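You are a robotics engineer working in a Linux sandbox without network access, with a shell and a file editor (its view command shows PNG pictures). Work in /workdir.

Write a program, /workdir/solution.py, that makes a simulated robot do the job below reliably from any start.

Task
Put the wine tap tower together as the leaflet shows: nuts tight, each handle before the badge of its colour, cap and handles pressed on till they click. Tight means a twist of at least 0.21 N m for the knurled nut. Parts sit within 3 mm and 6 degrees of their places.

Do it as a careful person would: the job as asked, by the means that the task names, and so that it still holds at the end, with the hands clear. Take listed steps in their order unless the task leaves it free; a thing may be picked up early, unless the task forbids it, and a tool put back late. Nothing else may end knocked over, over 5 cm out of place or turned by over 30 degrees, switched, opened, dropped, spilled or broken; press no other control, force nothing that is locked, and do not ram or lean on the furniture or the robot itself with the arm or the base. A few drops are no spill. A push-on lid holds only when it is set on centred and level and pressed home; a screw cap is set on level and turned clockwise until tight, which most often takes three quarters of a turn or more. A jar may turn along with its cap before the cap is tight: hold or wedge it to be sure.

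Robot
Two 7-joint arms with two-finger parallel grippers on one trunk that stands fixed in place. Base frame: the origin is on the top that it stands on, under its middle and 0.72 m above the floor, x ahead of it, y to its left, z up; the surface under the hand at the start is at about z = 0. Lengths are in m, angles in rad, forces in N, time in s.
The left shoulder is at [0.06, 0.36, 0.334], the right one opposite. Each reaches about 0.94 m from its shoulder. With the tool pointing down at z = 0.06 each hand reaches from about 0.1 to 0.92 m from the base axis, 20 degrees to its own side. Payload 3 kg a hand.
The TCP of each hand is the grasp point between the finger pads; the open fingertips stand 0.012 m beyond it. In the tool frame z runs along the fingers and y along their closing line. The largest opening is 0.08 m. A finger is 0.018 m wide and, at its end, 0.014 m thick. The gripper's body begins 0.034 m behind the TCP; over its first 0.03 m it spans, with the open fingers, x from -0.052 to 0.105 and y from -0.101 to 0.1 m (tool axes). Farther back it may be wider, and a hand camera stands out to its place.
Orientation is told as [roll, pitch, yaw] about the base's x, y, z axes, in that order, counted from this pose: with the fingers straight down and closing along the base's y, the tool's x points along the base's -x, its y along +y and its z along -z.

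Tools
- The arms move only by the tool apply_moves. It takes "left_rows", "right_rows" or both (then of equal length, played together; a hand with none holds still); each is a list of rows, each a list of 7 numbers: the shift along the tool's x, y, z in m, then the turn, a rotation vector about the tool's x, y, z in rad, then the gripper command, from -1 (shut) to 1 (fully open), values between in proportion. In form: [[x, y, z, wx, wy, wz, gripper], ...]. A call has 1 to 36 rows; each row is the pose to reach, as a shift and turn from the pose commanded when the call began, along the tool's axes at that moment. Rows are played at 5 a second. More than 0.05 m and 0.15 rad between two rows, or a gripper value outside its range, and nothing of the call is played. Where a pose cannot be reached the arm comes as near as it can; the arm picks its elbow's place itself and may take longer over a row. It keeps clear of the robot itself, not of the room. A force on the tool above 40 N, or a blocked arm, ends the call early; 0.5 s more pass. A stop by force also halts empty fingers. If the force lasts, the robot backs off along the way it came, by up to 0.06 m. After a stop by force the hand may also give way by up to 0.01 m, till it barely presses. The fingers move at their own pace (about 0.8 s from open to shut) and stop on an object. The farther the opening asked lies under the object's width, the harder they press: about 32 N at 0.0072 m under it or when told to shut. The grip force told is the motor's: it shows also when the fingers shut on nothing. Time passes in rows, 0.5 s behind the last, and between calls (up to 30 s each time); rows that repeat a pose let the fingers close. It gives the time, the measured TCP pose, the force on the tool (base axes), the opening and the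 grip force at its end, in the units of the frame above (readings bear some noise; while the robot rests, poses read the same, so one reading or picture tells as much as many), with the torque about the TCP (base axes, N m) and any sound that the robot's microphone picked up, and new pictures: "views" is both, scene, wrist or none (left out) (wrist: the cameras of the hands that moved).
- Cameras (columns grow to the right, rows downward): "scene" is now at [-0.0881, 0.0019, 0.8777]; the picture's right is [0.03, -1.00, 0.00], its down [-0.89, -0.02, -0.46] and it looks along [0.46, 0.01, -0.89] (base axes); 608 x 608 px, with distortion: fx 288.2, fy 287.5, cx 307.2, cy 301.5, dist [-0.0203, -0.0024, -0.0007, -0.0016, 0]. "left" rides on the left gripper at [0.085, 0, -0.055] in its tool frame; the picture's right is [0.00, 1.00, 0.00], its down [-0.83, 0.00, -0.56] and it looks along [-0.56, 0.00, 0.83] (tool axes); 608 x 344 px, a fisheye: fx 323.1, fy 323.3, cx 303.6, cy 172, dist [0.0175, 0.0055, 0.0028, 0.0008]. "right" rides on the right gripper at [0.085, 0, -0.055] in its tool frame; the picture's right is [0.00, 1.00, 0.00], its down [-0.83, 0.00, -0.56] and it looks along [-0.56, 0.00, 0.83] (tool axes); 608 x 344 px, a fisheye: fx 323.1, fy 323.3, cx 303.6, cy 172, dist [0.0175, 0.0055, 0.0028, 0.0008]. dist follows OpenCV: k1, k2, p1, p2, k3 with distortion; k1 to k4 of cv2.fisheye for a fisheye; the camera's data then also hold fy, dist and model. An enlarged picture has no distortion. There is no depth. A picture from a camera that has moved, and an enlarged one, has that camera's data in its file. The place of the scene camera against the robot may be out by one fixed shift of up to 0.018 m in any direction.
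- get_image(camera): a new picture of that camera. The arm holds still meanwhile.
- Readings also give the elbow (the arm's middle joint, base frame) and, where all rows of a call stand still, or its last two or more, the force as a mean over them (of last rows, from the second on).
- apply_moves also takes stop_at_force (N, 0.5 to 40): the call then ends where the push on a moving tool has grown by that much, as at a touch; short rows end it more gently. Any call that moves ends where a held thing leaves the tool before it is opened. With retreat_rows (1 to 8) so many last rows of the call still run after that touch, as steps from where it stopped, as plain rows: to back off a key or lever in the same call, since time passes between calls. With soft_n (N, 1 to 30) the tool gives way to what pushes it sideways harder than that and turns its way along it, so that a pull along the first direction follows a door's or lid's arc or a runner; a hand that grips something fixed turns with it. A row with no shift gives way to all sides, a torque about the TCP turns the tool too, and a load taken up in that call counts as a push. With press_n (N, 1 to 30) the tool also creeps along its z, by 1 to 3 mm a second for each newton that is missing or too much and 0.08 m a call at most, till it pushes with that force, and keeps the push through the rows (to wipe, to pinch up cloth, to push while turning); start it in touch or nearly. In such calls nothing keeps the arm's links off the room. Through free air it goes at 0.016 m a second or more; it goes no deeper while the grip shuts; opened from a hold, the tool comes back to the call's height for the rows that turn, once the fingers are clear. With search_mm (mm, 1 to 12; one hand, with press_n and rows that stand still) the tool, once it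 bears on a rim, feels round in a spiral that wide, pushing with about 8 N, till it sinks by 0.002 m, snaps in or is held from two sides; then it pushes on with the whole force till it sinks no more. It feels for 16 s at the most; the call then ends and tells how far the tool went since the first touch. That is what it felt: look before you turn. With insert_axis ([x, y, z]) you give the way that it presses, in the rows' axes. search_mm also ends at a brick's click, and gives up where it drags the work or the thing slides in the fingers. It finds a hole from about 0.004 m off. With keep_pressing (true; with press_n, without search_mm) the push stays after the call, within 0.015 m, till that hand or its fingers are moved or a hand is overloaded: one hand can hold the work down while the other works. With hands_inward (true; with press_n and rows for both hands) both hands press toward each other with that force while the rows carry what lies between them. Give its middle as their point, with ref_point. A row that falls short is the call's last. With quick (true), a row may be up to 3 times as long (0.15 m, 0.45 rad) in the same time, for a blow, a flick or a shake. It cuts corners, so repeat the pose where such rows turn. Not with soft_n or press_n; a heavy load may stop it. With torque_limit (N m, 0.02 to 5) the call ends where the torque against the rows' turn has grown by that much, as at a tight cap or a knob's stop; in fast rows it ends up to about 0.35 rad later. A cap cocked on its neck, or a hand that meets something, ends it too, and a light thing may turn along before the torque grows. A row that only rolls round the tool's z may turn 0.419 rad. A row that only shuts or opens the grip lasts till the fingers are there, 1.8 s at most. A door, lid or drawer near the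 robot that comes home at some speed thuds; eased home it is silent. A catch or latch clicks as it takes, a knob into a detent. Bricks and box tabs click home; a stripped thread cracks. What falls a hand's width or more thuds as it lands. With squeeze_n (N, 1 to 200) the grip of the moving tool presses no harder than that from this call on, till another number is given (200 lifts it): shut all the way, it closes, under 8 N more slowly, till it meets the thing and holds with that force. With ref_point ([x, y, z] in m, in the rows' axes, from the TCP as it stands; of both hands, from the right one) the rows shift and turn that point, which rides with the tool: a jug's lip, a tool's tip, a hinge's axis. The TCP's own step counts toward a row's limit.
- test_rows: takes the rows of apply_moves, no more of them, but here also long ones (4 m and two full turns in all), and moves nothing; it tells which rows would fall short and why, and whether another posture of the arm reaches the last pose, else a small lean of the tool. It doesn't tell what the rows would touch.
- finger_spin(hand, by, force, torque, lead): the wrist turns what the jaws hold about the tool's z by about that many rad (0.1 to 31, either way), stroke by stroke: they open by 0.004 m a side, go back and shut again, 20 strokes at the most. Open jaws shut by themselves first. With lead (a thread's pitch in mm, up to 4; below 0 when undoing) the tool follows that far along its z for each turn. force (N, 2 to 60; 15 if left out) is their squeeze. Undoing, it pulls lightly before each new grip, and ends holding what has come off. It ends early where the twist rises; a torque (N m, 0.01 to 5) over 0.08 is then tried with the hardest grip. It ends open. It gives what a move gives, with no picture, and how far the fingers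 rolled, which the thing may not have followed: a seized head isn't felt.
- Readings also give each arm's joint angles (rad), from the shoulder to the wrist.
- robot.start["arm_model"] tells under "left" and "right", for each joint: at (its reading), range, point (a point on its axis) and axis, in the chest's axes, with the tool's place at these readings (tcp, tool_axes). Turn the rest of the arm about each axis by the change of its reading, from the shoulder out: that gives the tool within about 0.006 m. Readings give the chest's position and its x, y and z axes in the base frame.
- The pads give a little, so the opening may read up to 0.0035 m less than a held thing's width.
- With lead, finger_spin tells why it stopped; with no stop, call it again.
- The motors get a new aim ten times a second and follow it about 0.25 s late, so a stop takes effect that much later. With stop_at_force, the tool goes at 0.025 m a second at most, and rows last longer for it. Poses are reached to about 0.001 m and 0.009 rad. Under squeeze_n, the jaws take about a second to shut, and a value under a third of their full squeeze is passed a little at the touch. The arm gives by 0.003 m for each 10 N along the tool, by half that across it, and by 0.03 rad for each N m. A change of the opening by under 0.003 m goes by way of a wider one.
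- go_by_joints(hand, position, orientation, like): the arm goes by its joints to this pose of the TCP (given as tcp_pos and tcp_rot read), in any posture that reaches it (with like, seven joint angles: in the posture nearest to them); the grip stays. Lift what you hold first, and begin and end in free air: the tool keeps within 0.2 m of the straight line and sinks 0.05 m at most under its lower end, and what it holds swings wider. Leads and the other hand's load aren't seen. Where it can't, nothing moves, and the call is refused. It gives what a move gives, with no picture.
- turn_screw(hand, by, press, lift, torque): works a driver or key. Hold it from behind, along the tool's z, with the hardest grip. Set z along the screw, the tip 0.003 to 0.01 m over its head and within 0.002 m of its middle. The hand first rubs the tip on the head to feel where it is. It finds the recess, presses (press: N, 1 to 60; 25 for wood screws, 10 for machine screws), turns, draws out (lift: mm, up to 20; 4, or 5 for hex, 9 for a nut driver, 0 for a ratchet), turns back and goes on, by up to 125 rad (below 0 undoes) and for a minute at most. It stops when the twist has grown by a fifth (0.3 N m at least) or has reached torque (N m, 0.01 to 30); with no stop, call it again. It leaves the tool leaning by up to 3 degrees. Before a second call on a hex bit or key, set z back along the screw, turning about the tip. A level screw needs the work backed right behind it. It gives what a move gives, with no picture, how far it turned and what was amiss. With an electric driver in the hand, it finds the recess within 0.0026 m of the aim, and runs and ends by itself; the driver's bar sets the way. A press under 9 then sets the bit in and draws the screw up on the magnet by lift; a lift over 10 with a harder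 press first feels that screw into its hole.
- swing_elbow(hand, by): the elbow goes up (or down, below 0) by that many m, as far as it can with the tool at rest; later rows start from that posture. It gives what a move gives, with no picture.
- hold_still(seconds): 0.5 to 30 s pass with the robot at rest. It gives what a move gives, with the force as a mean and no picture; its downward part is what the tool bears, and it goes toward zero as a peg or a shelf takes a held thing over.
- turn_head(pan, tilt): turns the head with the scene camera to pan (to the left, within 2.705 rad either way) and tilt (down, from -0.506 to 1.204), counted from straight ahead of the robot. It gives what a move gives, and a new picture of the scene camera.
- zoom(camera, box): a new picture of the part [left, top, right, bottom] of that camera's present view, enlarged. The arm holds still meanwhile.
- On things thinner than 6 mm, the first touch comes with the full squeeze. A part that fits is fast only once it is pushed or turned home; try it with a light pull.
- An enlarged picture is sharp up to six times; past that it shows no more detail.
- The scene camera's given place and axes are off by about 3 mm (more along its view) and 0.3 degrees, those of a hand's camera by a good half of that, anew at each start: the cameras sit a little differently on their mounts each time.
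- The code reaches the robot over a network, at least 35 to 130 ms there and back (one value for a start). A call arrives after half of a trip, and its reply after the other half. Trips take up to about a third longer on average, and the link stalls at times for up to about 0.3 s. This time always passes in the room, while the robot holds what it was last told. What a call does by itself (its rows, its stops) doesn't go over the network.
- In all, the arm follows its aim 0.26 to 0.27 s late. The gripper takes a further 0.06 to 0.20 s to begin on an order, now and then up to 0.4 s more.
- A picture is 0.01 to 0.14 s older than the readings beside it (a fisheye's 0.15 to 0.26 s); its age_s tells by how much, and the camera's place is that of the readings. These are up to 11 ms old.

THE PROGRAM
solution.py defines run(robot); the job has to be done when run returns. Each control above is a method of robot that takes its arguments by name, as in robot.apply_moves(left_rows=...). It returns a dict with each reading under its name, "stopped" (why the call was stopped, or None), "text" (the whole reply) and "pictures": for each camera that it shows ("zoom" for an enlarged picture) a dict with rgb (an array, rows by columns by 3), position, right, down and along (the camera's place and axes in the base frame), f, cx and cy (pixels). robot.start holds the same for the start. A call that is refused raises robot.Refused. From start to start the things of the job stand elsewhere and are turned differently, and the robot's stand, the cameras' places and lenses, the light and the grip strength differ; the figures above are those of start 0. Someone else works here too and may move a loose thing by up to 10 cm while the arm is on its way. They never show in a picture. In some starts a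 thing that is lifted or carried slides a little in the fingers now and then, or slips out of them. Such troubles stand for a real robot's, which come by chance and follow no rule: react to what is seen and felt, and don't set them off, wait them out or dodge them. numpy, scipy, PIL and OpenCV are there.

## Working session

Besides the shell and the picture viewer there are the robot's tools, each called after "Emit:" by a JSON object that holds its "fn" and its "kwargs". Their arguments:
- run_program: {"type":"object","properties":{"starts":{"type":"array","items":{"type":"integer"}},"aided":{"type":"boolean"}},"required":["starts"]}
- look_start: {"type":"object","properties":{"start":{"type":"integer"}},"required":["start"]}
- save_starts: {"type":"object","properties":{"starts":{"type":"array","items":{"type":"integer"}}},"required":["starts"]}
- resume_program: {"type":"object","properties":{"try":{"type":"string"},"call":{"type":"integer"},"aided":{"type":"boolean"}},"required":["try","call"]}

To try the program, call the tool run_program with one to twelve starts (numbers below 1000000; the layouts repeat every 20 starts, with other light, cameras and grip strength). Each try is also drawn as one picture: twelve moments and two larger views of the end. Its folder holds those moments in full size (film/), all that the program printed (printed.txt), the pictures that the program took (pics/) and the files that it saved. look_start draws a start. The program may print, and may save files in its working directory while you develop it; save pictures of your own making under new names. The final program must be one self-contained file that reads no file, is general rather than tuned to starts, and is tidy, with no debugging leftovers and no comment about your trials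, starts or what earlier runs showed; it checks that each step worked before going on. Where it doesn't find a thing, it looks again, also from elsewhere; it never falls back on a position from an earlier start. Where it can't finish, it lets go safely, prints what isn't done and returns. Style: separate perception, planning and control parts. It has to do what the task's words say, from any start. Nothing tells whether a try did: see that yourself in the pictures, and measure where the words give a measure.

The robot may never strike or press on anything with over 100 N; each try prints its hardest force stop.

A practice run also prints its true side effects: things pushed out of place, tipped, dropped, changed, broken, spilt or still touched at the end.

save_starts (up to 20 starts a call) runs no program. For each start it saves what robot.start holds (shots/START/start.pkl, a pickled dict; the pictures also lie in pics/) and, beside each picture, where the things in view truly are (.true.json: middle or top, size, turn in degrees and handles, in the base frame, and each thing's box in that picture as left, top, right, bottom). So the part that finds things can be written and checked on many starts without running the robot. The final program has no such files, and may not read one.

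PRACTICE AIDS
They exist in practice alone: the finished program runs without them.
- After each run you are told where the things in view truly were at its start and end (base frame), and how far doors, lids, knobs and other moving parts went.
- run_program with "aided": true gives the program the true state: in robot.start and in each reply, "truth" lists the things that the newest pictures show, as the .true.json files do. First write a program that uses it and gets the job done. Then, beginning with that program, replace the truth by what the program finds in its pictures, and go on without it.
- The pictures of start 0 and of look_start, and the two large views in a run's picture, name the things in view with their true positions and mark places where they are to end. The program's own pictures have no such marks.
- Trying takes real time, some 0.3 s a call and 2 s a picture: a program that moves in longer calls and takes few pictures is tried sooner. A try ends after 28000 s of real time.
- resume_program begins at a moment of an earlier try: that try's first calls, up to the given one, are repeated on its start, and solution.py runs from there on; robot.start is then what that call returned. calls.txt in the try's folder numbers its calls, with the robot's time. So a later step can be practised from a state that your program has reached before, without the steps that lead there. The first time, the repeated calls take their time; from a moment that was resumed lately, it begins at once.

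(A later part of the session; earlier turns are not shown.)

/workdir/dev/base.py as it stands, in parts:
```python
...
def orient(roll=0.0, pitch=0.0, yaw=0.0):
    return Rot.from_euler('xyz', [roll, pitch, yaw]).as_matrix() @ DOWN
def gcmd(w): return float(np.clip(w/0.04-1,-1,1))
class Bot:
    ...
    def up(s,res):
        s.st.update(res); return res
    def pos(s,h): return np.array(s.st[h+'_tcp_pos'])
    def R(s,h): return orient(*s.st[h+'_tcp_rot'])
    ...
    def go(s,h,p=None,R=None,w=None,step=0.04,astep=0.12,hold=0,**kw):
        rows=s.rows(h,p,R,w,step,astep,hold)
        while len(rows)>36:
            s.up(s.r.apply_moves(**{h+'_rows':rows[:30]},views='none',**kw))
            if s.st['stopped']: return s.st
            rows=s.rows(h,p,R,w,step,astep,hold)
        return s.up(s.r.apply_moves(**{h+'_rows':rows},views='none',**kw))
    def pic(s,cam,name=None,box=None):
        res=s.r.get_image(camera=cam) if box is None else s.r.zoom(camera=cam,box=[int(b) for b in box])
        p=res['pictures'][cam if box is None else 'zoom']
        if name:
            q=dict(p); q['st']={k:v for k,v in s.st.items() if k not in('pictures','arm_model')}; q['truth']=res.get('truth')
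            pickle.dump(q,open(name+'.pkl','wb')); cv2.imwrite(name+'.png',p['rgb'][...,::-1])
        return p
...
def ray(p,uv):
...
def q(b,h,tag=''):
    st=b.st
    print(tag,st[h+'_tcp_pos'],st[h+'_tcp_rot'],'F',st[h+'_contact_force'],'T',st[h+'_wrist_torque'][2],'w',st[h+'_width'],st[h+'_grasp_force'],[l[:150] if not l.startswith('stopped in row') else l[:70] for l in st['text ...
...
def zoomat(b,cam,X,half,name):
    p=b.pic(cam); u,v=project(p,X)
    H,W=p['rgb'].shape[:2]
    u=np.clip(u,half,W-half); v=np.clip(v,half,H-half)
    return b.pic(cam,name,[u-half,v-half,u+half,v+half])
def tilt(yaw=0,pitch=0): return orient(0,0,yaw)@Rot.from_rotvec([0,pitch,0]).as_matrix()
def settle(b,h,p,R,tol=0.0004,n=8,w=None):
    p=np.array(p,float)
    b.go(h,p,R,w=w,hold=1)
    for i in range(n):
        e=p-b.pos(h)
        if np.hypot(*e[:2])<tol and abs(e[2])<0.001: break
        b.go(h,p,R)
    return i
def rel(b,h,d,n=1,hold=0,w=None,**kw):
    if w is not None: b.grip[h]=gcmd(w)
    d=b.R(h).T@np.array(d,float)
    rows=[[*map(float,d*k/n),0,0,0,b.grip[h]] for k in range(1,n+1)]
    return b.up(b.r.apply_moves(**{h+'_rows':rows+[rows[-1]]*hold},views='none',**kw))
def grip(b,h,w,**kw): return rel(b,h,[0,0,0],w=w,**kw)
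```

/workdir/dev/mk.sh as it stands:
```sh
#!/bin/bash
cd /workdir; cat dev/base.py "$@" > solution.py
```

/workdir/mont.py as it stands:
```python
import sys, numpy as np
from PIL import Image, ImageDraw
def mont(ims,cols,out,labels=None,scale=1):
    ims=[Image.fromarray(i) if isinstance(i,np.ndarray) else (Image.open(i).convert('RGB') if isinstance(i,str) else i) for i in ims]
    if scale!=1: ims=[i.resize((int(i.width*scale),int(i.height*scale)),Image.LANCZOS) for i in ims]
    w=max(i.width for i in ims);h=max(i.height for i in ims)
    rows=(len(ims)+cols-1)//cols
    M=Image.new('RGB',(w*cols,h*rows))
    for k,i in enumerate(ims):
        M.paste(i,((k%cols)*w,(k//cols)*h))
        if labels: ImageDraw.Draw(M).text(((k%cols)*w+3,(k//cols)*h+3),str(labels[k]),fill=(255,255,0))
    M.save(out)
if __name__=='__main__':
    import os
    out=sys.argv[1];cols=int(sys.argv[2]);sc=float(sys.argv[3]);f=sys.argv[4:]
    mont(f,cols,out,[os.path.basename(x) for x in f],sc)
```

View /tmp/m.png

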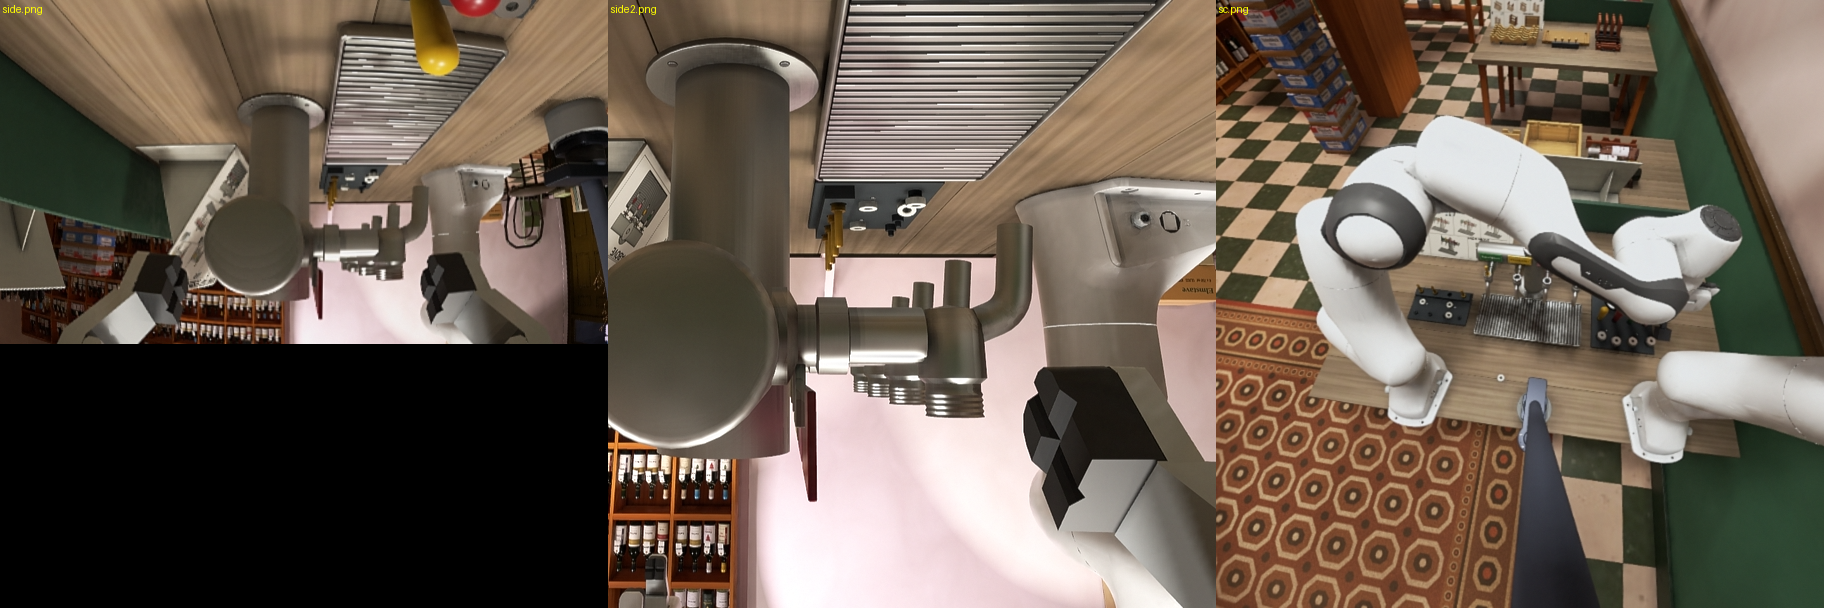

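```bash
cd /workdir; cat > dev/e9.py <<'EOF'
def run(robot):
    b=Bot(robot)
    b.go('left',[0.50,0.12,0.45],tilt(0,0))
    b.go('right',[0.50,-0.30,0.45],tilt(0.8,0))
    b.go('right',[0.50,-0.20,0.50],tilt(1.57,-0.95),hold=3);q(b,'right')
    zoomat(b,'right',b.pos('left')+[0,0,0.08],110,'a')
    b.go('left',[0.50,0.12,0.45],tilt(-0.8,0),hold=3)
    zoomat(b,'right',b.pos('left')+[0,0,0.08],110,'b')
    b.go('left',[0.50,0.12,0.45],tilt(-1.57,0),hold=3,w=0.02)
    zoomat(b,'right',b.pos('left')+[0,0,0.08],110,'c')
EOF
dev/mk.sh dev/ring.py dev/e9.py
```

```text
(no output)
```

Emit:
{"fn": "run_program", "kwargs": {"starts": [5], "aided": true}}

```text
start 5: the program ran to its end; ended at 14 s after 11 calls; force stops 0; side effects: none; picture: runs/013_start5/film.png
truly, at the start (base frame, m): brass lever middle [0.344, 0.448, 0.038], turned -90.0 degrees; nylon washer middle [0.307, 0.436, 0.012], turned -120.0 degrees; brass lever middle [0.344, 0.396, 0.038], turned -90.0 degrees; nylon washer middle [0.307, 0.337, 0.012], turned -97.0 degrees; brass lever middle [0.344, 0.344, 0.038], turned -90.0 degrees; nylon washer middle [0.266, 0.329, 0.016], turned -87.0 degrees; brass lever middle [0.344, 0.292, 0.038], turned -90.0 degrees; nylon washer middle [0.264, 0.292, 0.02], turned -90.0 degrees; knurled nut middle [0.257, -0.196, 0.019], turned -89.0 degrees; green handle middle [0.324, -0.296, 0.048], turned -90.0 degrees; knurled nut middle [0.244, -0.244, 0.019], turned -90.0 degrees; yellow handle middle [0.324, -0.192, 0.048], turned -90.0 degrees; knurled nut middle [0.249, -0.297, 0.019], turned -94.0 degrees; pink handle middle [0.324, -0.348, 0.048], turned -90.0 degrees; knurled nut middle [0.257, -0.358, 0.019], turned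 -84.0 degrees; red handle middle [0.324, -0.244, 0.048], turned -90.0 degrees
truly, at the end (base frame, m): brass lever middle [0.344, 0.448, 0.038], turned -90.0 degrees; nylon washer middle [0.307, 0.436, 0.012], turned -120.0 degrees; brass lever middle [0.344, 0.396, 0.038], turned -90.0 degrees; nylon washer middle [0.307, 0.337, 0.012], turned -97.0 degrees; brass lever middle [0.344, 0.344, 0.038], turned -90.0 degrees; nylon washer middle [0.266, 0.329, 0.016], turned -87.0 degrees; brass lever middle [0.344, 0.292, 0.038], turned -90.0 degrees; nylon washer middle [0.264, 0.292, 0.02], turned -90.0 degrees; knurled nut middle [0.257, -0.196, 0.019], turned -89.0 degrees; green handle middle [0.324, -0.296, 0.048], turned -90.0 degrees; knurled nut middle [0.244, -0.244, 0.019], turned -90.0 degrees; yellow handle middle [0.324, -0.192, 0.048], turned -90.0 degrees; knurled nut middle [0.249, -0.297, 0.019], turned -94.0 degrees; pink handle middle [0.324, -0.348, 0.048], turned -90.0 degrees; knurled nut middle [0.257, -0.358, 0.019], turned -84.0 degrees; red handle middle [0.324, -0.244, 0.048], turned -90.0 degrees
 [0.5007, -0.2009, 0.4996] [-0.004, -0.946, 1.569] F [0.4, 1.0, -0.7] T -0.01 w 0.0802 0.0 []
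```

```bash
cd /workdir/runs/013_start5; python3 ../../mont.py /tmp/m.png 3 1 a.png b.png c.png
```

```text
(no output)
```

View /tmp/m.png

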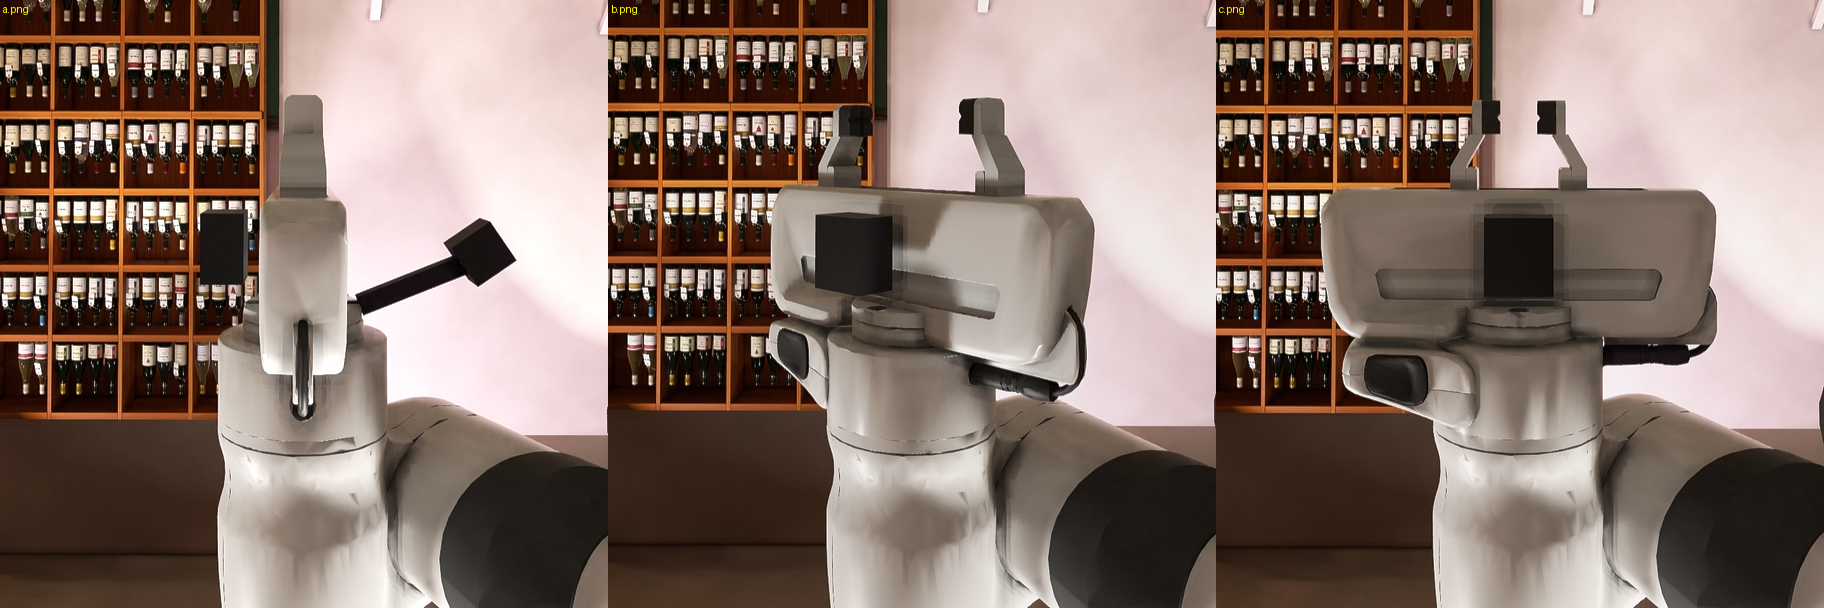

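```bash
cd /workdir; cat > /tmp/t.py <<'EOF'
import sys; sys.path.insert(0,'dev')
exec(open('dev/base.py').read())
np.set_printoptions(precision=1,suppress=True,linewidth=200)
L=lambda n:pickle.load(open(f'runs/{n}.pkl','rb'))
def onplane(p,uv,P,n):
    d=ray(p,np.array(uv,float)); return p['position']+d*((P-p['position'])@n/(d@n))
h=L('013_start5/a'); P=np.array(h['st']['left_tcp_pos']);R=orient(*h['st']['left_tcp_rot'])
for nm,uv,y in [('tip',(285,96),-.054),('tip',(323,96),-.054),('box',(201,210),-.017),('box',(247,210),-.017),('box',(200,284),-.017),('palm',(265,200),-.098),('palm',(345,200),-.098),('back',(260,300),-.06),('back',(348,300),-.06),('cam',(482,219),-.012),('cam',(516,260),-.012),('cam',(478,287),-.012),('cam',(444,243),-.012),('stalk',(357,290),0),('stalk',(463,256),0),('l7',(219,335),0),('l7',(387,335),0),('l6',(388,440),0),('l6',(425,398),0),('l6',(550,440),0)]:
    print(nm,R.T@(onplane(h,uv,P+R[:,1]*y,R[:,1])-P)*1e3)
h=L('013_start5/c'); P=np.array(h['st']['left_tcp_pos']);R=orient(*h['st']['left_tcp_rot'])
for nm,uv,x in [('tip',(1473,101),-.009),('tip',(1500,101),-.009),('pad',(1500,134),-.009),('kn',(1471,134),-.009),('kn',(1452,168),-.009),('kn',(1466,172),-.009),('kn',(1452,189),-.009),('palm',(1321,205),-.01),('palm',(1333,191),-.015),('palm',(1716,205),-.01),('back',(1335,330),-.015),('back',(1716,330),0),('box',(1485,218),-.052),('box',(1553,297),-.052),('btn',(1343,345),-.02),('btn',(1350,398),-.02)]:
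    print(nm,R.T@(onplane(h,(uv[0]-1216,uv[1]),P+R[:,0]*x,R[:,0])-P)*1e3)
h=L('012_start5/side2')
for nm,uv,y in [('rim',(955,417),-.082),('spout',(1033,226),-.082),('spout',(997,226),-.082),('spout',(1033,295),-.082),('body',(987,375),-.082),('body',(955,308),-.082),('badge',(816,500),-.117),('badge',(816,392),-.117),('bar',(772,345),-.125),('bar',(680,447),-.125),('bar',(670,243),-.125),('top',(790,455),.05)]:
    print(nm,onplane(h,(uv[0]-608,uv[1]),np.array([0,y,0]),np.array([0,1,0]))*1e3)
h=L('009_start5/g2'); P=np.array(h['st']['right_tcp_pos']);R=orient(*h['st']['right_tcp_rot'])
print('knob top in tool',R.T@(onplane(h,((1275-1092)/0.6,316/0.6),P,R[:,0])-P)*1e3)
p=L('003_start5/a6')
EOF
python3 /tmp/t.py
```

```text
tip [ -8.7 -54.   13.6]
tip [  8.9 -54.   13.6]
box [-52.3 -17.  -41.7]
box [-28.9 -17.  -41.7]
box [-52.6 -17.  -79.2]
palm [-15.6 -98.  -32.1]
palm [ 16.8 -98.  -32.1]
back [-19.7 -60.  -79.4]
back [ 20.2 -60.  -79.3]
cam [ 91.7 -12.  -46.3]
cam [109.  -12.  -67.3]
cam [ 89.5 -12.  -81.1]
cam [ 72.1 -12.  -58.7]
stalk [ 28.2   0.  -84.9]
stalk [ 84.3   0.  -66.8]
l7 [ -44.7    0.  -108.8]
l7 [  44.1    0.  -108.5]
l6 [  44.5    0.  -163.3]
l6 [  64.     0.  -141.3]
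l6 [ 129.5    0.  -162.9]
tip [-9.  24.2 13.6]
tip [-9.  10.1 13.7]
pad [-9.  10.  -3.5]
kn [-9.  25.1 -3.6]
kn [ -9.   34.9 -21.3]
kn [ -9.   27.6 -23.4]
kn [ -9.   34.9 -32.3]
palm [-10.  102.8 -40.8]
palm [-15.   95.4 -33.3]
palm [ -10.  -101.9  -39.9]
back [ -15.    93.7 -104.1]
back [  -0.  -104.2 -106.3]
box [-52.   15.7 -43.6]
box [-52.  -15.9 -79.9]
btn [ -20.    88.4 -110.4]
btn [ -20.    84.6 -136.8]
rim [332.9 -82.  204. ]
spout [294.9 -82.  128.1]
spout [309.9 -82.  128.1]
spout [297.9 -82.  156.9]
body [319.2 -82.  188.3]
body [329.9 -82.  162.2]
badge [ 388.6 -117.   227.5]
badge [ 388.2 -117.   194. ]
bar [ 403.1 -125.   178.8]
bar [ 432.4 -125.   210.8]
bar [ 439.  -125.   144.2]
top [396.2  50.  234. ]
knob top in tool [ 0.   0.1 -7. ]
```

```bash
cd /workdir; cat > dev/e9.py <<'EOF'
import re
def tst(b,h,poses):
    p0,R0=b.pos(h),b.R(h)
    rows=[[*map(float,R0.T@(np.array(p)-p0)),*map(float,Rot.from_matrix(R0.T@R).as_rotvec()),0.1] for p,R in poses]
    return b.r.test_rows(**{h+'_rows':rows})
def run(robot):
    b=Bot(robot);h='left'
    for park,yaw in(([0.40,-0.48,0.72],0),([0.30,-0.10,0.80],0.8)):
      b.go(h,[0.45,0.3,0.4],tilt())
      b.go('right',park,orient(0,0,yaw)); print(b.st['right_joint angles'])
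      b.go(h,[0.3,0.1,0.32],tilt(),w=0.044)
      b.go(h,[0.23,-0.1,0.30],tilt())
      for z in(0.03,0.08,0.15,0.22,0.3):
        for yaw,pitch in((0,0),(0,0.3),(0,-0.3)):
            R=tilt(yaw,pitch)
            xs=np.arange(0.34,0.18,-0.005)
            r=tst(b,h,[([0.34,-0.2,0.2],R),([0.34,-0.36,z],R)]+[([x,-0.36,z],R) for x in xs])
            t=r['text']; m=re.search(r'row (\d+)',t)
            print(z,yaw,pitch,'first bad x',(round(xs[int(m[1])-3],3) if int(m[1])>2 else 'early') if m else None,re.findall(r'\(row \d+: ([^;]*)',t))
    print(r)
EOF
dev/mk.sh dev/ring.py dev/e9.py
```

```text
(no output)
```

Emit:
{"fn": "run_program", "kwargs": {"starts": [5], "aided": true}}

```text
start 5: the program ran to its end; ended at 23 s after 38 calls; force stops 0; side effects: none; picture: runs/014_start5/film.png
truly, at the start (base frame, m): brass lever middle [0.344, 0.448, 0.038], turned -90.0 degrees; nylon washer middle [0.307, 0.436, 0.012], turned -120.0 degrees; brass lever middle [0.344, 0.396, 0.038], turned -90.0 degrees; nylon washer middle [0.307, 0.337, 0.012], turned -97.0 degrees; brass lever middle [0.344, 0.344, 0.038], turned -90.0 degrees; nylon washer middle [0.266, 0.329, 0.016], turned -87.0 degrees; brass lever middle [0.344, 0.292, 0.038], turned -90.0 degrees; nylon washer middle [0.264, 0.292, 0.02], turned -90.0 degrees; knurled nut middle [0.257, -0.196, 0.019], turned -89.0 degrees; green handle middle [0.324, -0.296, 0.048], turned -90.0 degrees; knurled nut middle [0.244, -0.244, 0.019], turned -90.0 degrees; yellow handle middle [0.324, -0.192, 0.048], turned -90.0 degrees; knurled nut middle [0.249, -0.297, 0.019], turned -94.0 degrees; pink handle middle [0.324, -0.348, 0.048], turned -90.0 degrees; knurled nut middle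 [0.257, -0.358, 0.019], turned -84.0 degrees; red handle middle [0.324, -0.244, 0.048], turned -90.0 degrees
truly, at the end (base frame, m): brass lever middle [0.344, 0.448, 0.038], turned -90.0 degrees; nylon washer middle [0.307, 0.436, 0.012], turned -120.0 degrees; brass lever middle [0.344, 0.396, 0.038], turned -90.0 degrees; nylon washer middle [0.307, 0.337, 0.012], turned -97.0 degrees; brass lever middle [0.344, 0.344, 0.038], turned -90.0 degrees; nylon washer middle [0.266, 0.329, 0.016], turned -87.0 degrees; brass lever middle [0.344, 0.292, 0.038], turned -90.0 degrees; nylon washer middle [0.264, 0.292, 0.02], turned -90.0 degrees; knurled nut middle [0.257, -0.196, 0.019], turned -89.0 degrees; green handle middle [0.324, -0.296, 0.048], turned -90.0 degrees; knurled nut middle [0.244, -0.244, 0.019], turned -90.0 degrees; yellow handle middle [0.324, -0.192, 0.048], turned -90.0 degrees; knurled nut middle [0.249, -0.297, 0.019], turned -94.0 degrees; pink handle middle [0.324, -0.348, 0.048], turned -90.0 degrees; knurled nut middle [0.257, -0.358, 0.019], turned -84.0 degrees; red handle middle [0.324, -0.244, 0.048], turned -90.0 degrees
, 26, 27, 28, 29, 30, 31, 32, 33, 34, 35 (row 12: the arm would meet the other arm; short by 0.006 m and 0.0 rad; no clear posture reaches the last pose from here)', 'truth': [{'name': 'brass lever', 'centre': [0.344, 0.448, 0.038], 'size': [0.015, 0.015, 0.059], 'yaw': -90.0, 'tilt': 0, 'foot_top_z': [0.008, 0.067]}, {'name': 'nylon washer', 'centre': [0.307, 0.436, 0.012], 'size': [0.02, 0.019, 0.008], 'yaw': -120.0, 'tilt': 0, 'foot_top_z': [0.008, 0.016]}, {'name': 'brass lever', 'centre': [0.344, 0.396, 0.038], 'size': [0.015, 0.015, 0.059], 'yaw': -90.0, 'tilt': 0, 'foot_top_z': [0.008, 0.067]}, {'name': 'nylon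 washer', 'centre': [0.307, 0.337, 0.012], 'size': [0.02, 0.019, 0.008], 'yaw': -97.0, 'tilt': 0, 'foot_top_z': [0.008, 0.016]}, {'name': 'brass lever', 'centre': [0.344, 0.344, 0.038], 'size': [0.015, 0.015, 0.059], 'yaw': -90.0, 'tilt': 0, 'foot_top_z': [0.008, 0.067]}, {'name': 'nylon washer', 'centre': [0.266, 0.329, 0.016], 'size': [0.02, 0.019, 0.008], 'yaw': -87.0, 'tilt': 28, 'foot_top_z': [0.008, 0.025]}, {'name': 'brass lever', 'centre': [0.344, 0.292, 0.038], 'size': [0.015, 0.015, 0.059], 'yaw': -90.0, 'tilt': 0, 'foot_top_z': [0.008, 0.067]}, {'name': 'nylon washer', 'centre': [0.264, 0.292, 0.02], 'size': [0.02, 0.019, 0.008], 'yaw': -90.0, 'tilt': 0, 'foot_top_z': [0.016, 0.024]}, {'name': 'knurled nut', 'centre': [0.257, -0.196, 0.019], 'size': [0.032, 0.032, 0.022], 'yaw': -89.0, 'tilt': 0, 'foot_top_z': [0.008, 0.03]}, {'name': 'green handle', 'centre': [0.324, -0.296, 0.048], 'size': [0.026, 0.026, 0.08], 'yaw': -90.0, 'tilt': 0, 'foot_top_z': [0.008, 0.088]}, {'name': 'knurled nut', 'centre': [0.244, -0.244, 0.019], 'size': [0.032, 0.032, 0.022], 'yaw': -90.0, 'tilt': 0, 'foot_top_z': [0.008, 0.03]}, {'name': 'yellow handle', 'centre': [0.324, -0.192, 0.048], 'size': [0.026, 0.026, 0.08], 'yaw': -90.0, 'tilt': 0, 'foot_top_z': [0.008, 0.088]}, {'name': 'knurled nut', 'centre': [0.249, -0.297, 0.019], 'size': [0.032, 0.032, 0.022], 'yaw': -94.0, 'tilt': 0, 'foot_top_z': [0.008, 0.03]}, {'name': 'pink handle', 'centre': [0.324, -0.348, 0.048], 'size': [0.026, 0.026, 0.08], 'yaw': -90.0, 'tilt': 0, 'foot_top_z': [0.008, 0.088]}, {'name': 'knurled nut', 'centre': [0.257, -0.358, 0.019], 'size': [0.032, 0.032, 0.022], 'yaw': -84.0, 'tilt': 0, 'foot_top_z': [0.008, 0.03]}, {'name': 'red handle', 'centre': [0.324, -0.244, 0.048], 'size': [0.026, 0.026, 0.08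], 'yaw': -90.0, 'tilt': 0, 'foot_top_z': [0.008, 0.088]}], 'pictures': {}}
```

```bash
cd /workdir; cut -c1-150 runs/014_start5/printed.txt
```

```text
[0.045, -0.323, -0.255, 1.34, -0.091, 2.11, -0.244]
0.03 0 0 first bad x 0.265 ["the arm would meet the robot's body"]
0.03 0 0.3 first bad x 0.24 ["the arm would meet the robot's body"]
0.03 0 -0.3 first bad x 0.28 ["the arm would meet the robot's body"]
0.08 0 0 first bad x 0.265 ["the arm would meet the robot's body"]
0.08 0 0.3 first bad x 0.21 ['the arm would meet the other arm']
0.08 0 -0.3 first bad x 0.28 ["the arm would meet the robot's body"]
0.15 0 0 first bad x 0.25 ['the arm would meet the other arm']
0.15 0 0.3 first bad x 0.195 ['the arm would meet the other arm']
0.15 0 -0.3 first bad x 0.295 ['the arm would meet the other arm']
0.22 0 0 first bad x 0.23 ['the arm would meet the other arm']
0.22 0 0.3 first bad x 0.215 ['the arm would meet the other arm']
0.22 0 -0.3 first bad x 0.29 ['the arm would meet the other arm']
0.3 0 0 first bad x 0.225 ['the arm would meet the other arm']
0.3 0 0.3 first bad x early ['the arm is stretched']
0.3 0 -0.3 first bad x 0.255 ['the arm would meet the other arm']
[0.782, 0.103, 0.056, 0.503, -0.016, 2.534, 0.028]
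0.03 0 0 first bad x 0.265 ["the arm would meet the robot's body"]
0.03 0 0.3 first bad x 0.24 ["the arm would meet the robot's body"]
0.03 0 -0.3 first bad x 0.28 ['the arm would meet the other arm']
0.08 0 0 first bad x 0.265 ["the arm would meet the robot's body"]
0.08 0 0.3 first bad x 0.21 ['the arm would meet the other arm']
0.08 0 -0.3 first bad x 0.29 ['the arm would meet the other arm']
0.15 0 0 first bad x 0.245 ['the arm would meet the other arm']
0.15 0 0.3 first bad x 0.215 ['the arm would meet the other arm']
0.15 0 -0.3 first bad x 0.275 ['the arm would meet the other arm']
0.22 0 0 first bad x 0.275 ['the arm would meet the other arm']
0.22 0 0.3 first bad x 0.26 ['the arm would meet the other arm']
0.22 0 -0.3 first bad x 0.265 ['the arm would meet the other arm']
0.3 0 0 first bad x 0.26 ['the arm would meet the other arm']
0.3 0 0.3 first bad x early ['the arm is stretched']
0.3 0 -0.3 first bad x 0.295 ['the arm would meet the other arm']
{'stopped': None, 'text': 'left hand would fall short: row 12, 13, 14, 15, 16, 17, 18, 19, 20, 21, 22, 23, 24, 25, 26, 27, 28, 29, 30, 31, 32, 33, 34,
```

```bash
cd /workdir; sed -n 40,72p runs/012_start5/calls.txt | tr '\n' ';' | sed 's/apply_moves/m/g; s/get_image/i/g'
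```

```text
40 49.7 s m;41 51.2 s m;42 52.4 s m;43 54.5 s m;44 56.2 s m;45 57.0 s m;46 57.9 s m;47 58.7 s m;48 59.5 s m;49 60.4 s m;50 61.2 s m;51 62.0 s m;52 62.9 s m;53 64.3 s m;54 65.3 s m;55 66.7 s m;56 68.4 s m;57 71.2 s m;58 72.1 s m;59 72.9 s m;60 73.7 s m;61 74.6 s m;62 75.4 s m;63 76.3 s m;64 77.1 s m;65 78.0 s m;66 78.8 s m;67 79.7 s m;68 79.8 s i;69 80.7 s m;70 81.5 s m;71 82.3 s m;72 83.2 s m;
```

```bash
cd /workdir; cat > dev/e10.py <<'EOF'
def run(robot):
    b=Bot(robot);h='left'
    T=np.array([0.334,0.182,0.205])
    ax=lambda:(b.R(h).T@[0,0,-1]).tolist()
    b.go(h,b.pos(h),hold=2)
    zoomat(b,h,b.pos(h)-[0,0,0.009],70,'w1')
    rel(b,h,[0,0,-0.05],20,stop_at_force=3); q(b,h,'touch')
    if b.pos(h)[2]>0.24:
        rel(b,h,[0,0,0],hold=3,press_n=4,search_mm=3,insert_axis=ax()); q(b,h,'search'); print(b.st['text'].split('\n')[-1])
        zoomat(b,h,b.pos(h)-[0,0,0.009],70,'w2')
        rel(b,h,[0,0,-0.04],16,stop_at_force=3); q(b,h,'touch')
    if b.pos(h)[2]>0.225: return
    grip(b,h,0.036)
    rel(b,h,[0,0,0.07],4)
    b.go(h,[0.32,0.1,0.34],tilt(-1.6,0.2),w=0.044)
    R=tilt(-np.pi,0.2)
    b.go(h,[0.27,-0.05,0.33],R);q(b,h)
    b.go(h,[0.27,-0.27,0.33],R);q(b,h)
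    b.go(h,[0.26,-0.33,0.12],R);q(b,h)
    N=np.array([0.257,-0.358,0.03])
    settle(b,h,N+[0,0,0.03],R); q(b,h)
    b.pic('scene','sc')
    b.go(h,N+[0,0,0.003],R,step=0.005,stop_at_force=3); q(b,h)
    settle(b,h,N+[0,0,0.003],R); q(b,h)
    grip(b,h,0);q(b,h,'grip')
    if b.st[h+'_width']<0.02: return
    G=b.pos(h)-N
    b.go(h,[0.26,-0.33,0.12],R);q(b,h)
    b.go(h,[0.27,-0.27,0.33],R);q(b,h)
    b.go(h,[0.30,0.18,0.33],R)
    zoomat(b,h,b.pos(h)-G,100,'g1')
    settle(b,h,T+[G[0],0,0.036+0.022+0.004+G[2]],R); q(b,h)
    zoomat(b,h,b.pos(h)-G,100,'g2')
    rel(b,h,[0,0,-0.06],24,stop_at_force=3); q(b,h,'touch')
    print('nut top z',b.pos(h)[2]-G[2])
    if b.pos(h)[2]-G[2]>0.24:
        rel(b,h,[0,0,0],hold=3,press_n=4,search_mm=3,insert_axis=ax()); q(b,h,'search'); print(b.st['text'].split('\n')[-1])
        rel(b,h,[0,0,-0.04],16,stop_at_force=3); q(b,h,'touch')
        print('nut top z',b.pos(h)[2]-G[2])
    zoomat(b,h,b.pos(h)-G,110,'g3')
    for f in (4,8):
        rel(b,h,[0,0,0],hold=4,press_n=f,insert_axis=ax()); q(b,h,f'press{f}')
EOF
dev/mk.sh dev/ring.py dev/e10.py
```

```text
(no output)
```

Emit:
{"fn": "resume_program", "kwargs": {"try": "012_start5", "call": 52, "aided": true}}

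```text
start 5: the program ran to its end; ended at 124 s after 41 calls; force stops 0; side effects: tap nut is still touched; picture: runs/015_start5/film.png
truly, at the start (base frame, m): brass lever middle [0.344, 0.448, 0.038], turned -90.0 degrees; nylon washer middle [0.307, 0.436, 0.012], turned -120.0 degrees; brass lever middle [0.344, 0.396, 0.038], turned -90.0 degrees; nylon washer middle [0.307, 0.337, 0.012], turned -97.0 degrees; brass lever middle [0.344, 0.344, 0.038], turned -90.0 degrees; nylon washer middle [0.266, 0.329, 0.016], turned -87.0 degrees; brass lever middle [0.344, 0.292, 0.038], turned -90.0 degrees; nylon washer middle [0.264, 0.292, 0.02], turned -90.0 degrees; knurled nut middle [0.257, -0.196, 0.019], turned -89.0 degrees; green handle middle [0.324, -0.296, 0.048], turned -90.0 degrees; knurled nut middle [0.244, -0.244, 0.019], turned -90.0 degrees; yellow handle middle [0.324, -0.192, 0.048], turned -90.0 degrees; knurled nut middle [0.249, -0.297, 0.019], turned -94.0 degrees; pink handle middle [0.324, -0.348, 0.048], turned -90.0 degrees; knurled nut middle [0.257, -0.358, 0.019], turned -84.0 degrees; red handle middle [0.324, -0.244, 0.048], turned -90.0 degrees
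truly, at the end (base frame, m): brass lever middle [0.344, 0.448, 0.038], turned -90.0 degrees; nylon washer middle [0.307, 0.436, 0.012], turned -120.0 degrees; brass lever middle [0.344, 0.396, 0.038], turned -90.0 degrees; nylon washer middle [0.307, 0.337, 0.012], turned -97.0 degrees; brass lever middle [0.334, 0.183, 0.212], turned -95.0 degrees; nylon washer middle [0.266, 0.329, 0.016], turned -87.0 degrees; brass lever middle [0.344, 0.292, 0.038], turned -90.0 degrees; nylon washer middle [0.334, 0.182, 0.208], turned -91.0 degrees; knurled nut middle [0.257, -0.196, 0.019], turned -89.0 degrees; green handle middle [0.324, -0.296, 0.048], turned -90.0 degrees; knurled nut middle [0.244, -0.244, 0.019], turned -90.0 degrees; yellow handle middle [0.324, -0.192, 0.048], turned -90.0 degrees; knurled nut middle [0.249, -0.297, 0.019], turned -94.0 degrees; pink handle middle [0.324, -0.348, 0.048], turned -90.0 degrees; knurled nut middle [0.334, 0.182, 0.212], turned -83.0 degrees; red handle middle [0.324, -0.244, 0.048], turned -90.0 degrees
touch [0.333, 0.1812, 0.2538] [-0.002, 0.447, -0.399] F [0.4, 1.0, -0.1] T 0.0 w 0.0191 26.0 ['stopped in row 4 (left hand): the force on the tool changed by as much']
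search [0.3339, 0.1802, 0.2189] [0.012, 0.45, -0.391] F [0.3, 0.0, 0.8] T 0.01 w 0.0191 26.4 ['the left tool went since the first touch: [0.0013, -0.0006, -0.0349]', 'stopped in row 4 (left hand): it sank and bears again, or is held from']
stopped in row 4 (left hand): it sank and bears again, or is held from two sides; the commanded pose is now the measured one
touch [0.334, 0.1802, 0.2189] [0.012, 0.45, -0.391] F [0.0, 0.2, 0.3] T 0.02 w 0.0191 26.5 ['stopped in row 2 (left hand): the force on the tool changed by as much']
 [0.2706, -0.0498, 0.3303] [-0.006, 0.202, 3.14] F [-0.3, 0.0, 0.2] T 0.02 w 0.0439 0.1 []
 [0.2689, -0.2679, 0.3323] [0.004, 0.197, -3.138] F [-0.2, -0.3, -0.8] T -0.01 w 0.0439 0.1 []
 [0.2614, -0.3321, 0.1214] [-0.002, 0.201, 3.138] F [-0.3, -0.3, 0.2] T -0.02 w 0.0439 0.1 []
 [0.2571, -0.3578, 0.06] [-0.003, 0.199, 3.138] F [-0.6, -1.0, 0.2] T 0.01 w 0.0439 0.2 []
 [0.2571, -0.3585, 0.0325] [-0.003, 0.199, 3.138] F [0.3, 0.3, 0.0] T 0.0 w 0.0439 0.0 []
 [0.2571, -0.3583, 0.0337] [0.005, 0.2, 3.138] F [-0.6, -1.0, -0.7] T -0.02 w 0.0439 0.0 []
grip [0.257, -0.3583, 0.0337] [0.005, 0.2, 3.14] F [0.1, -0.2, -0.3] T 0.03 w 0.0313 26.2 []
 [0.26, -0.3309, 0.1206] [0.0, 0.204, -3.14] F [-0.5, -0.3, -0.5] T 0.0 w 0.0313 25.9 []
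 [0.271, -0.2686, 0.3304] [-0.002, 0.199, 3.14] F [0.6, 0.6, -0.9] T 0.01 w 0.0314 26.5 []
 [0.3344, 0.182, 0.2709] [-0.002, 0.199, 3.14] F [-0.1, -0.1, -1.5] T -0.01 w 0.0314 25.6 []
touch [0.334, 0.182, 0.2274] [0.002, 0.2, -3.138] F [0.0, 0.2, -0.4] T 0.03 w 0.0313 25.7 ['stopped in row 19 (left hand): the force on the tool changed by as muc']
nut top z 0.22369999999999998
press4 [0.334, 0.182, 0.2274] [0.002, 0.2, -3.138] F [-0.5, -0.3, 2.8] T 0.0 w 0.0313 26.1 []
press8 [0.334, 0.182, 0.2274] [0.002, 0.2, -3.138] F [-1.6, 0.8, 8.6] T -0.03 w 0.0313 26.2 []
```

```bash
cd /workdir; tail -2 runs/015_start5/calls.txt; cat > dev/e11.py <<'EOF'
def run(robot):
    b=Bot(robot);h='left'
    T=np.array([0.334,0.182,0.205])
    rel(b,h,[0,0,0.001])
    grip(b,h,0.046)
    rel(b,h,[0,0,0.05],4)
    b.go(h,T+[0,0,0.07],tilt(-1.6,0))
    R=tilt()
    b.go(h,T+[0,0,0.07],R,hold=2)
    zoomat(b,h,T+[0,0,0.02],70,'n1')
    settle(b,h,T+[0,0,0.03],R,w=0.042)
    settle(b,h,T+[0,0,0.015],R); q(b,h)
    print(b.st['text'])
    for by in (1.0,3.0,31):
        r=b.up(robot.finger_spin(hand=h,by=by,force=15,lead=2.0,torque=0.3)); q(b,h,'spin'); print({k:v for k,v in r.items() if not k.startswith(('left_','right_','chest','head','truth','pictures','text'))})
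        print([t for t in r['truth'] if 'nut' in t['name'] and t['centre'][2]>0.1])
    b.grip[h]=gcmd(0.044)
    rel(b,h,[0,0,0.05],4)
    b.go(h,T+[0,0,0.07],R,hold=2)
    zoomat(b,h,T+[0,0,0.02],70,'n2')
EOF
dev/mk.sh dev/ring.py dev/e11.py
```

```text
92 122.4 s apply_moves
93 124.0 s apply_moves
```

Emit:
{"fn": "resume_program", "kwargs": {"try": "015_start5", "call": 93, "aided": true}}

```text
start 5: the program ran to its end; ended at 249 s after 32 calls; force stops 0; side effects: none; picture: runs/016_start5/film.png
truly, at the start (base frame, m): brass lever middle [0.344, 0.448, 0.038], turned -90.0 degrees; nylon washer middle [0.307, 0.436, 0.012], turned -120.0 degrees; brass lever middle [0.344, 0.396, 0.038], turned -90.0 degrees; nylon washer middle [0.307, 0.337, 0.012], turned -97.0 degrees; brass lever middle [0.344, 0.344, 0.038], turned -90.0 degrees; nylon washer middle [0.266, 0.329, 0.016], turned -87.0 degrees; brass lever middle [0.344, 0.292, 0.038], turned -90.0 degrees; nylon washer middle [0.264, 0.292, 0.02], turned -90.0 degrees; knurled nut middle [0.257, -0.196, 0.019], turned -89.0 degrees; green handle middle [0.324, -0.296, 0.048], turned -90.0 degrees; knurled nut middle [0.244, -0.244, 0.019], turned -90.0 degrees; yellow handle middle [0.324, -0.192, 0.048], turned -90.0 degrees; knurled nut middle [0.249, -0.297, 0.019], turned -94.0 degrees; pink handle middle [0.324, -0.348, 0.048], turned -90.0 degrees; knurled nut middle [0.257, -0.358, 0.019], turned -84.0 degrees; red handle middle [0.324, -0.244, 0.048], turned -90.0 degrees
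truly, at the end (base frame, m): brass lever middle [0.344, 0.448, 0.038], turned -90.0 degrees; nylon washer middle [0.307, 0.436, 0.012], turned -120.0 degrees; brass lever middle [0.344, 0.396, 0.038], turned -90.0 degrees; nylon washer middle [0.307, 0.337, 0.012], turned -97.0 degrees; brass lever middle [0.334, 0.183, 0.212], turned -95.0 degrees; nylon washer middle [0.266, 0.329, 0.016], turned -87.0 degrees; brass lever middle [0.344, 0.292, 0.038], turned -90.0 degrees; nylon washer middle [0.334, 0.182, 0.208], turned -90.0 degrees; knurled nut middle [0.257, -0.196, 0.019], turned -89.0 degrees; green handle middle [0.324, -0.296, 0.048], turned -90.0 degrees; knurled nut middle [0.244, -0.244, 0.019], turned -90.0 degrees; yellow handle middle [0.324, -0.192, 0.048], turned -90.0 degrees; knurled nut middle [0.249, -0.297, 0.019], turned -94.0 degrees; pink handle middle [0.324, -0.348, 0.048], turned -90.0 degrees; knurled nut middle [0.334, 0.182, 0.206], turned -87.0 degrees; red handle middle [0.324, -0.244, 0.048], turned -90.0 degrees
 [0.3347, 0.1823, 0.2194] [0.004, 0.005, 0.002] F [-0.2, -0.6, -0.5] T 0.04 w 0.0416 0.0 []
clock: 150.4
left_tcp_pos: [0.3347, 0.1823, 0.2194]
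left_tcp_rot: [0.004, 0.005, 0.002]
left_contact_force: [-0.2, -0.6, -0.5]
left_wrist_torque: [0.01, -0.01, 0.04]
left_width: 0.0416
left_grasp_force: 0.0
left_joint angles: [-1.925, 0.642, 2.416, 2.871, -0.55, 0.866, 0.979]
left_elbow: [0.0634, 0.5066, 0.6254]
right_tcp_pos: [0.403, -0.4788, 0.7175]
right_tcp_rot: [0.003, 0.005, 0.009]
right_contact_force: [-0.8, 0.0, 0.5]
right_wrist_torque: [0.04, -0.04, -0.03]
right_width: 0.0802
right_grasp_force: 0.0
right_joint angles: [-0.033, -0.307, -0.202, 1.339, -0.068, 2.108, -0.271]
right_elbow: [0.0399, -0.3777, 0.662]
left joints allow a turn about the tool's z of: [5.061, -1.222]
chest position: [-0.0002, 0.0001, 0.334]
chest axes: [[1.0, 0.0, 0.0], [0.0, 1.0, 0.0], [0.0, 0.0, 1.0]]
head pan, tilt: [0.131, 1.089]
spin [0.3342, 0.1815, 0.2189] [0.002, 0.004, -1.0] F [0.2, 0.2, 0.3] T 0.01 w 0.0481 0.1 ['fingers rolled: 0.995', 'strokes: 1']
{'stopped': None, 'clock': 157.2, 'fingers rolled': 0.995, 'strokes': 1}
[{'name': 'knurled nut', 'centre': [0.334, 0.182, 0.212], 'size': [0.032, 0.032, 0.022], 'yaw': -133.0, 'tilt': 0, 'foot_top_z': [0.201, 0.223]}]
spin [0.3338, 0.1824, 0.2181] [-0.002, 0.002, 2.283] F [-0.4, 0.5, 0.0] T -0.03 w 0.0481 0.1 ['fingers rolled: 3.002', 'strokes: 2']
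{'stopped': None, 'clock': 166.4, 'fingers rolled': 3.002, 'strokes': 2}
[{'name': 'knurled nut', 'centre': [0.334, 0.182, 0.211], 'size': [0.032, 0.032, 0.022], 'yaw': 56.0, 'tilt': 0, 'foot_top_z': [0.2, 0.222]}]
spin [0.3343, 0.1819, 0.2125] [0.0, -0.002, 2.752] F [-0.7, -0.4, -0.9] T 0.0 w 0.048 0.1 ['fingers rolled: 16.074', 'strokes: 7']
{'stopped': None, 'clock': 244.1, 'fingers rolled': 16.074, 'strokes': 7}
[{'name': 'knurled nut', 'centre': [0.334, 0.182, 0.206], 'size': [0.032, 0.032, 0.022], 'yaw': -87.0, 'tilt': 0, 'foot_top_z': [0.195, 0.217]}]
```

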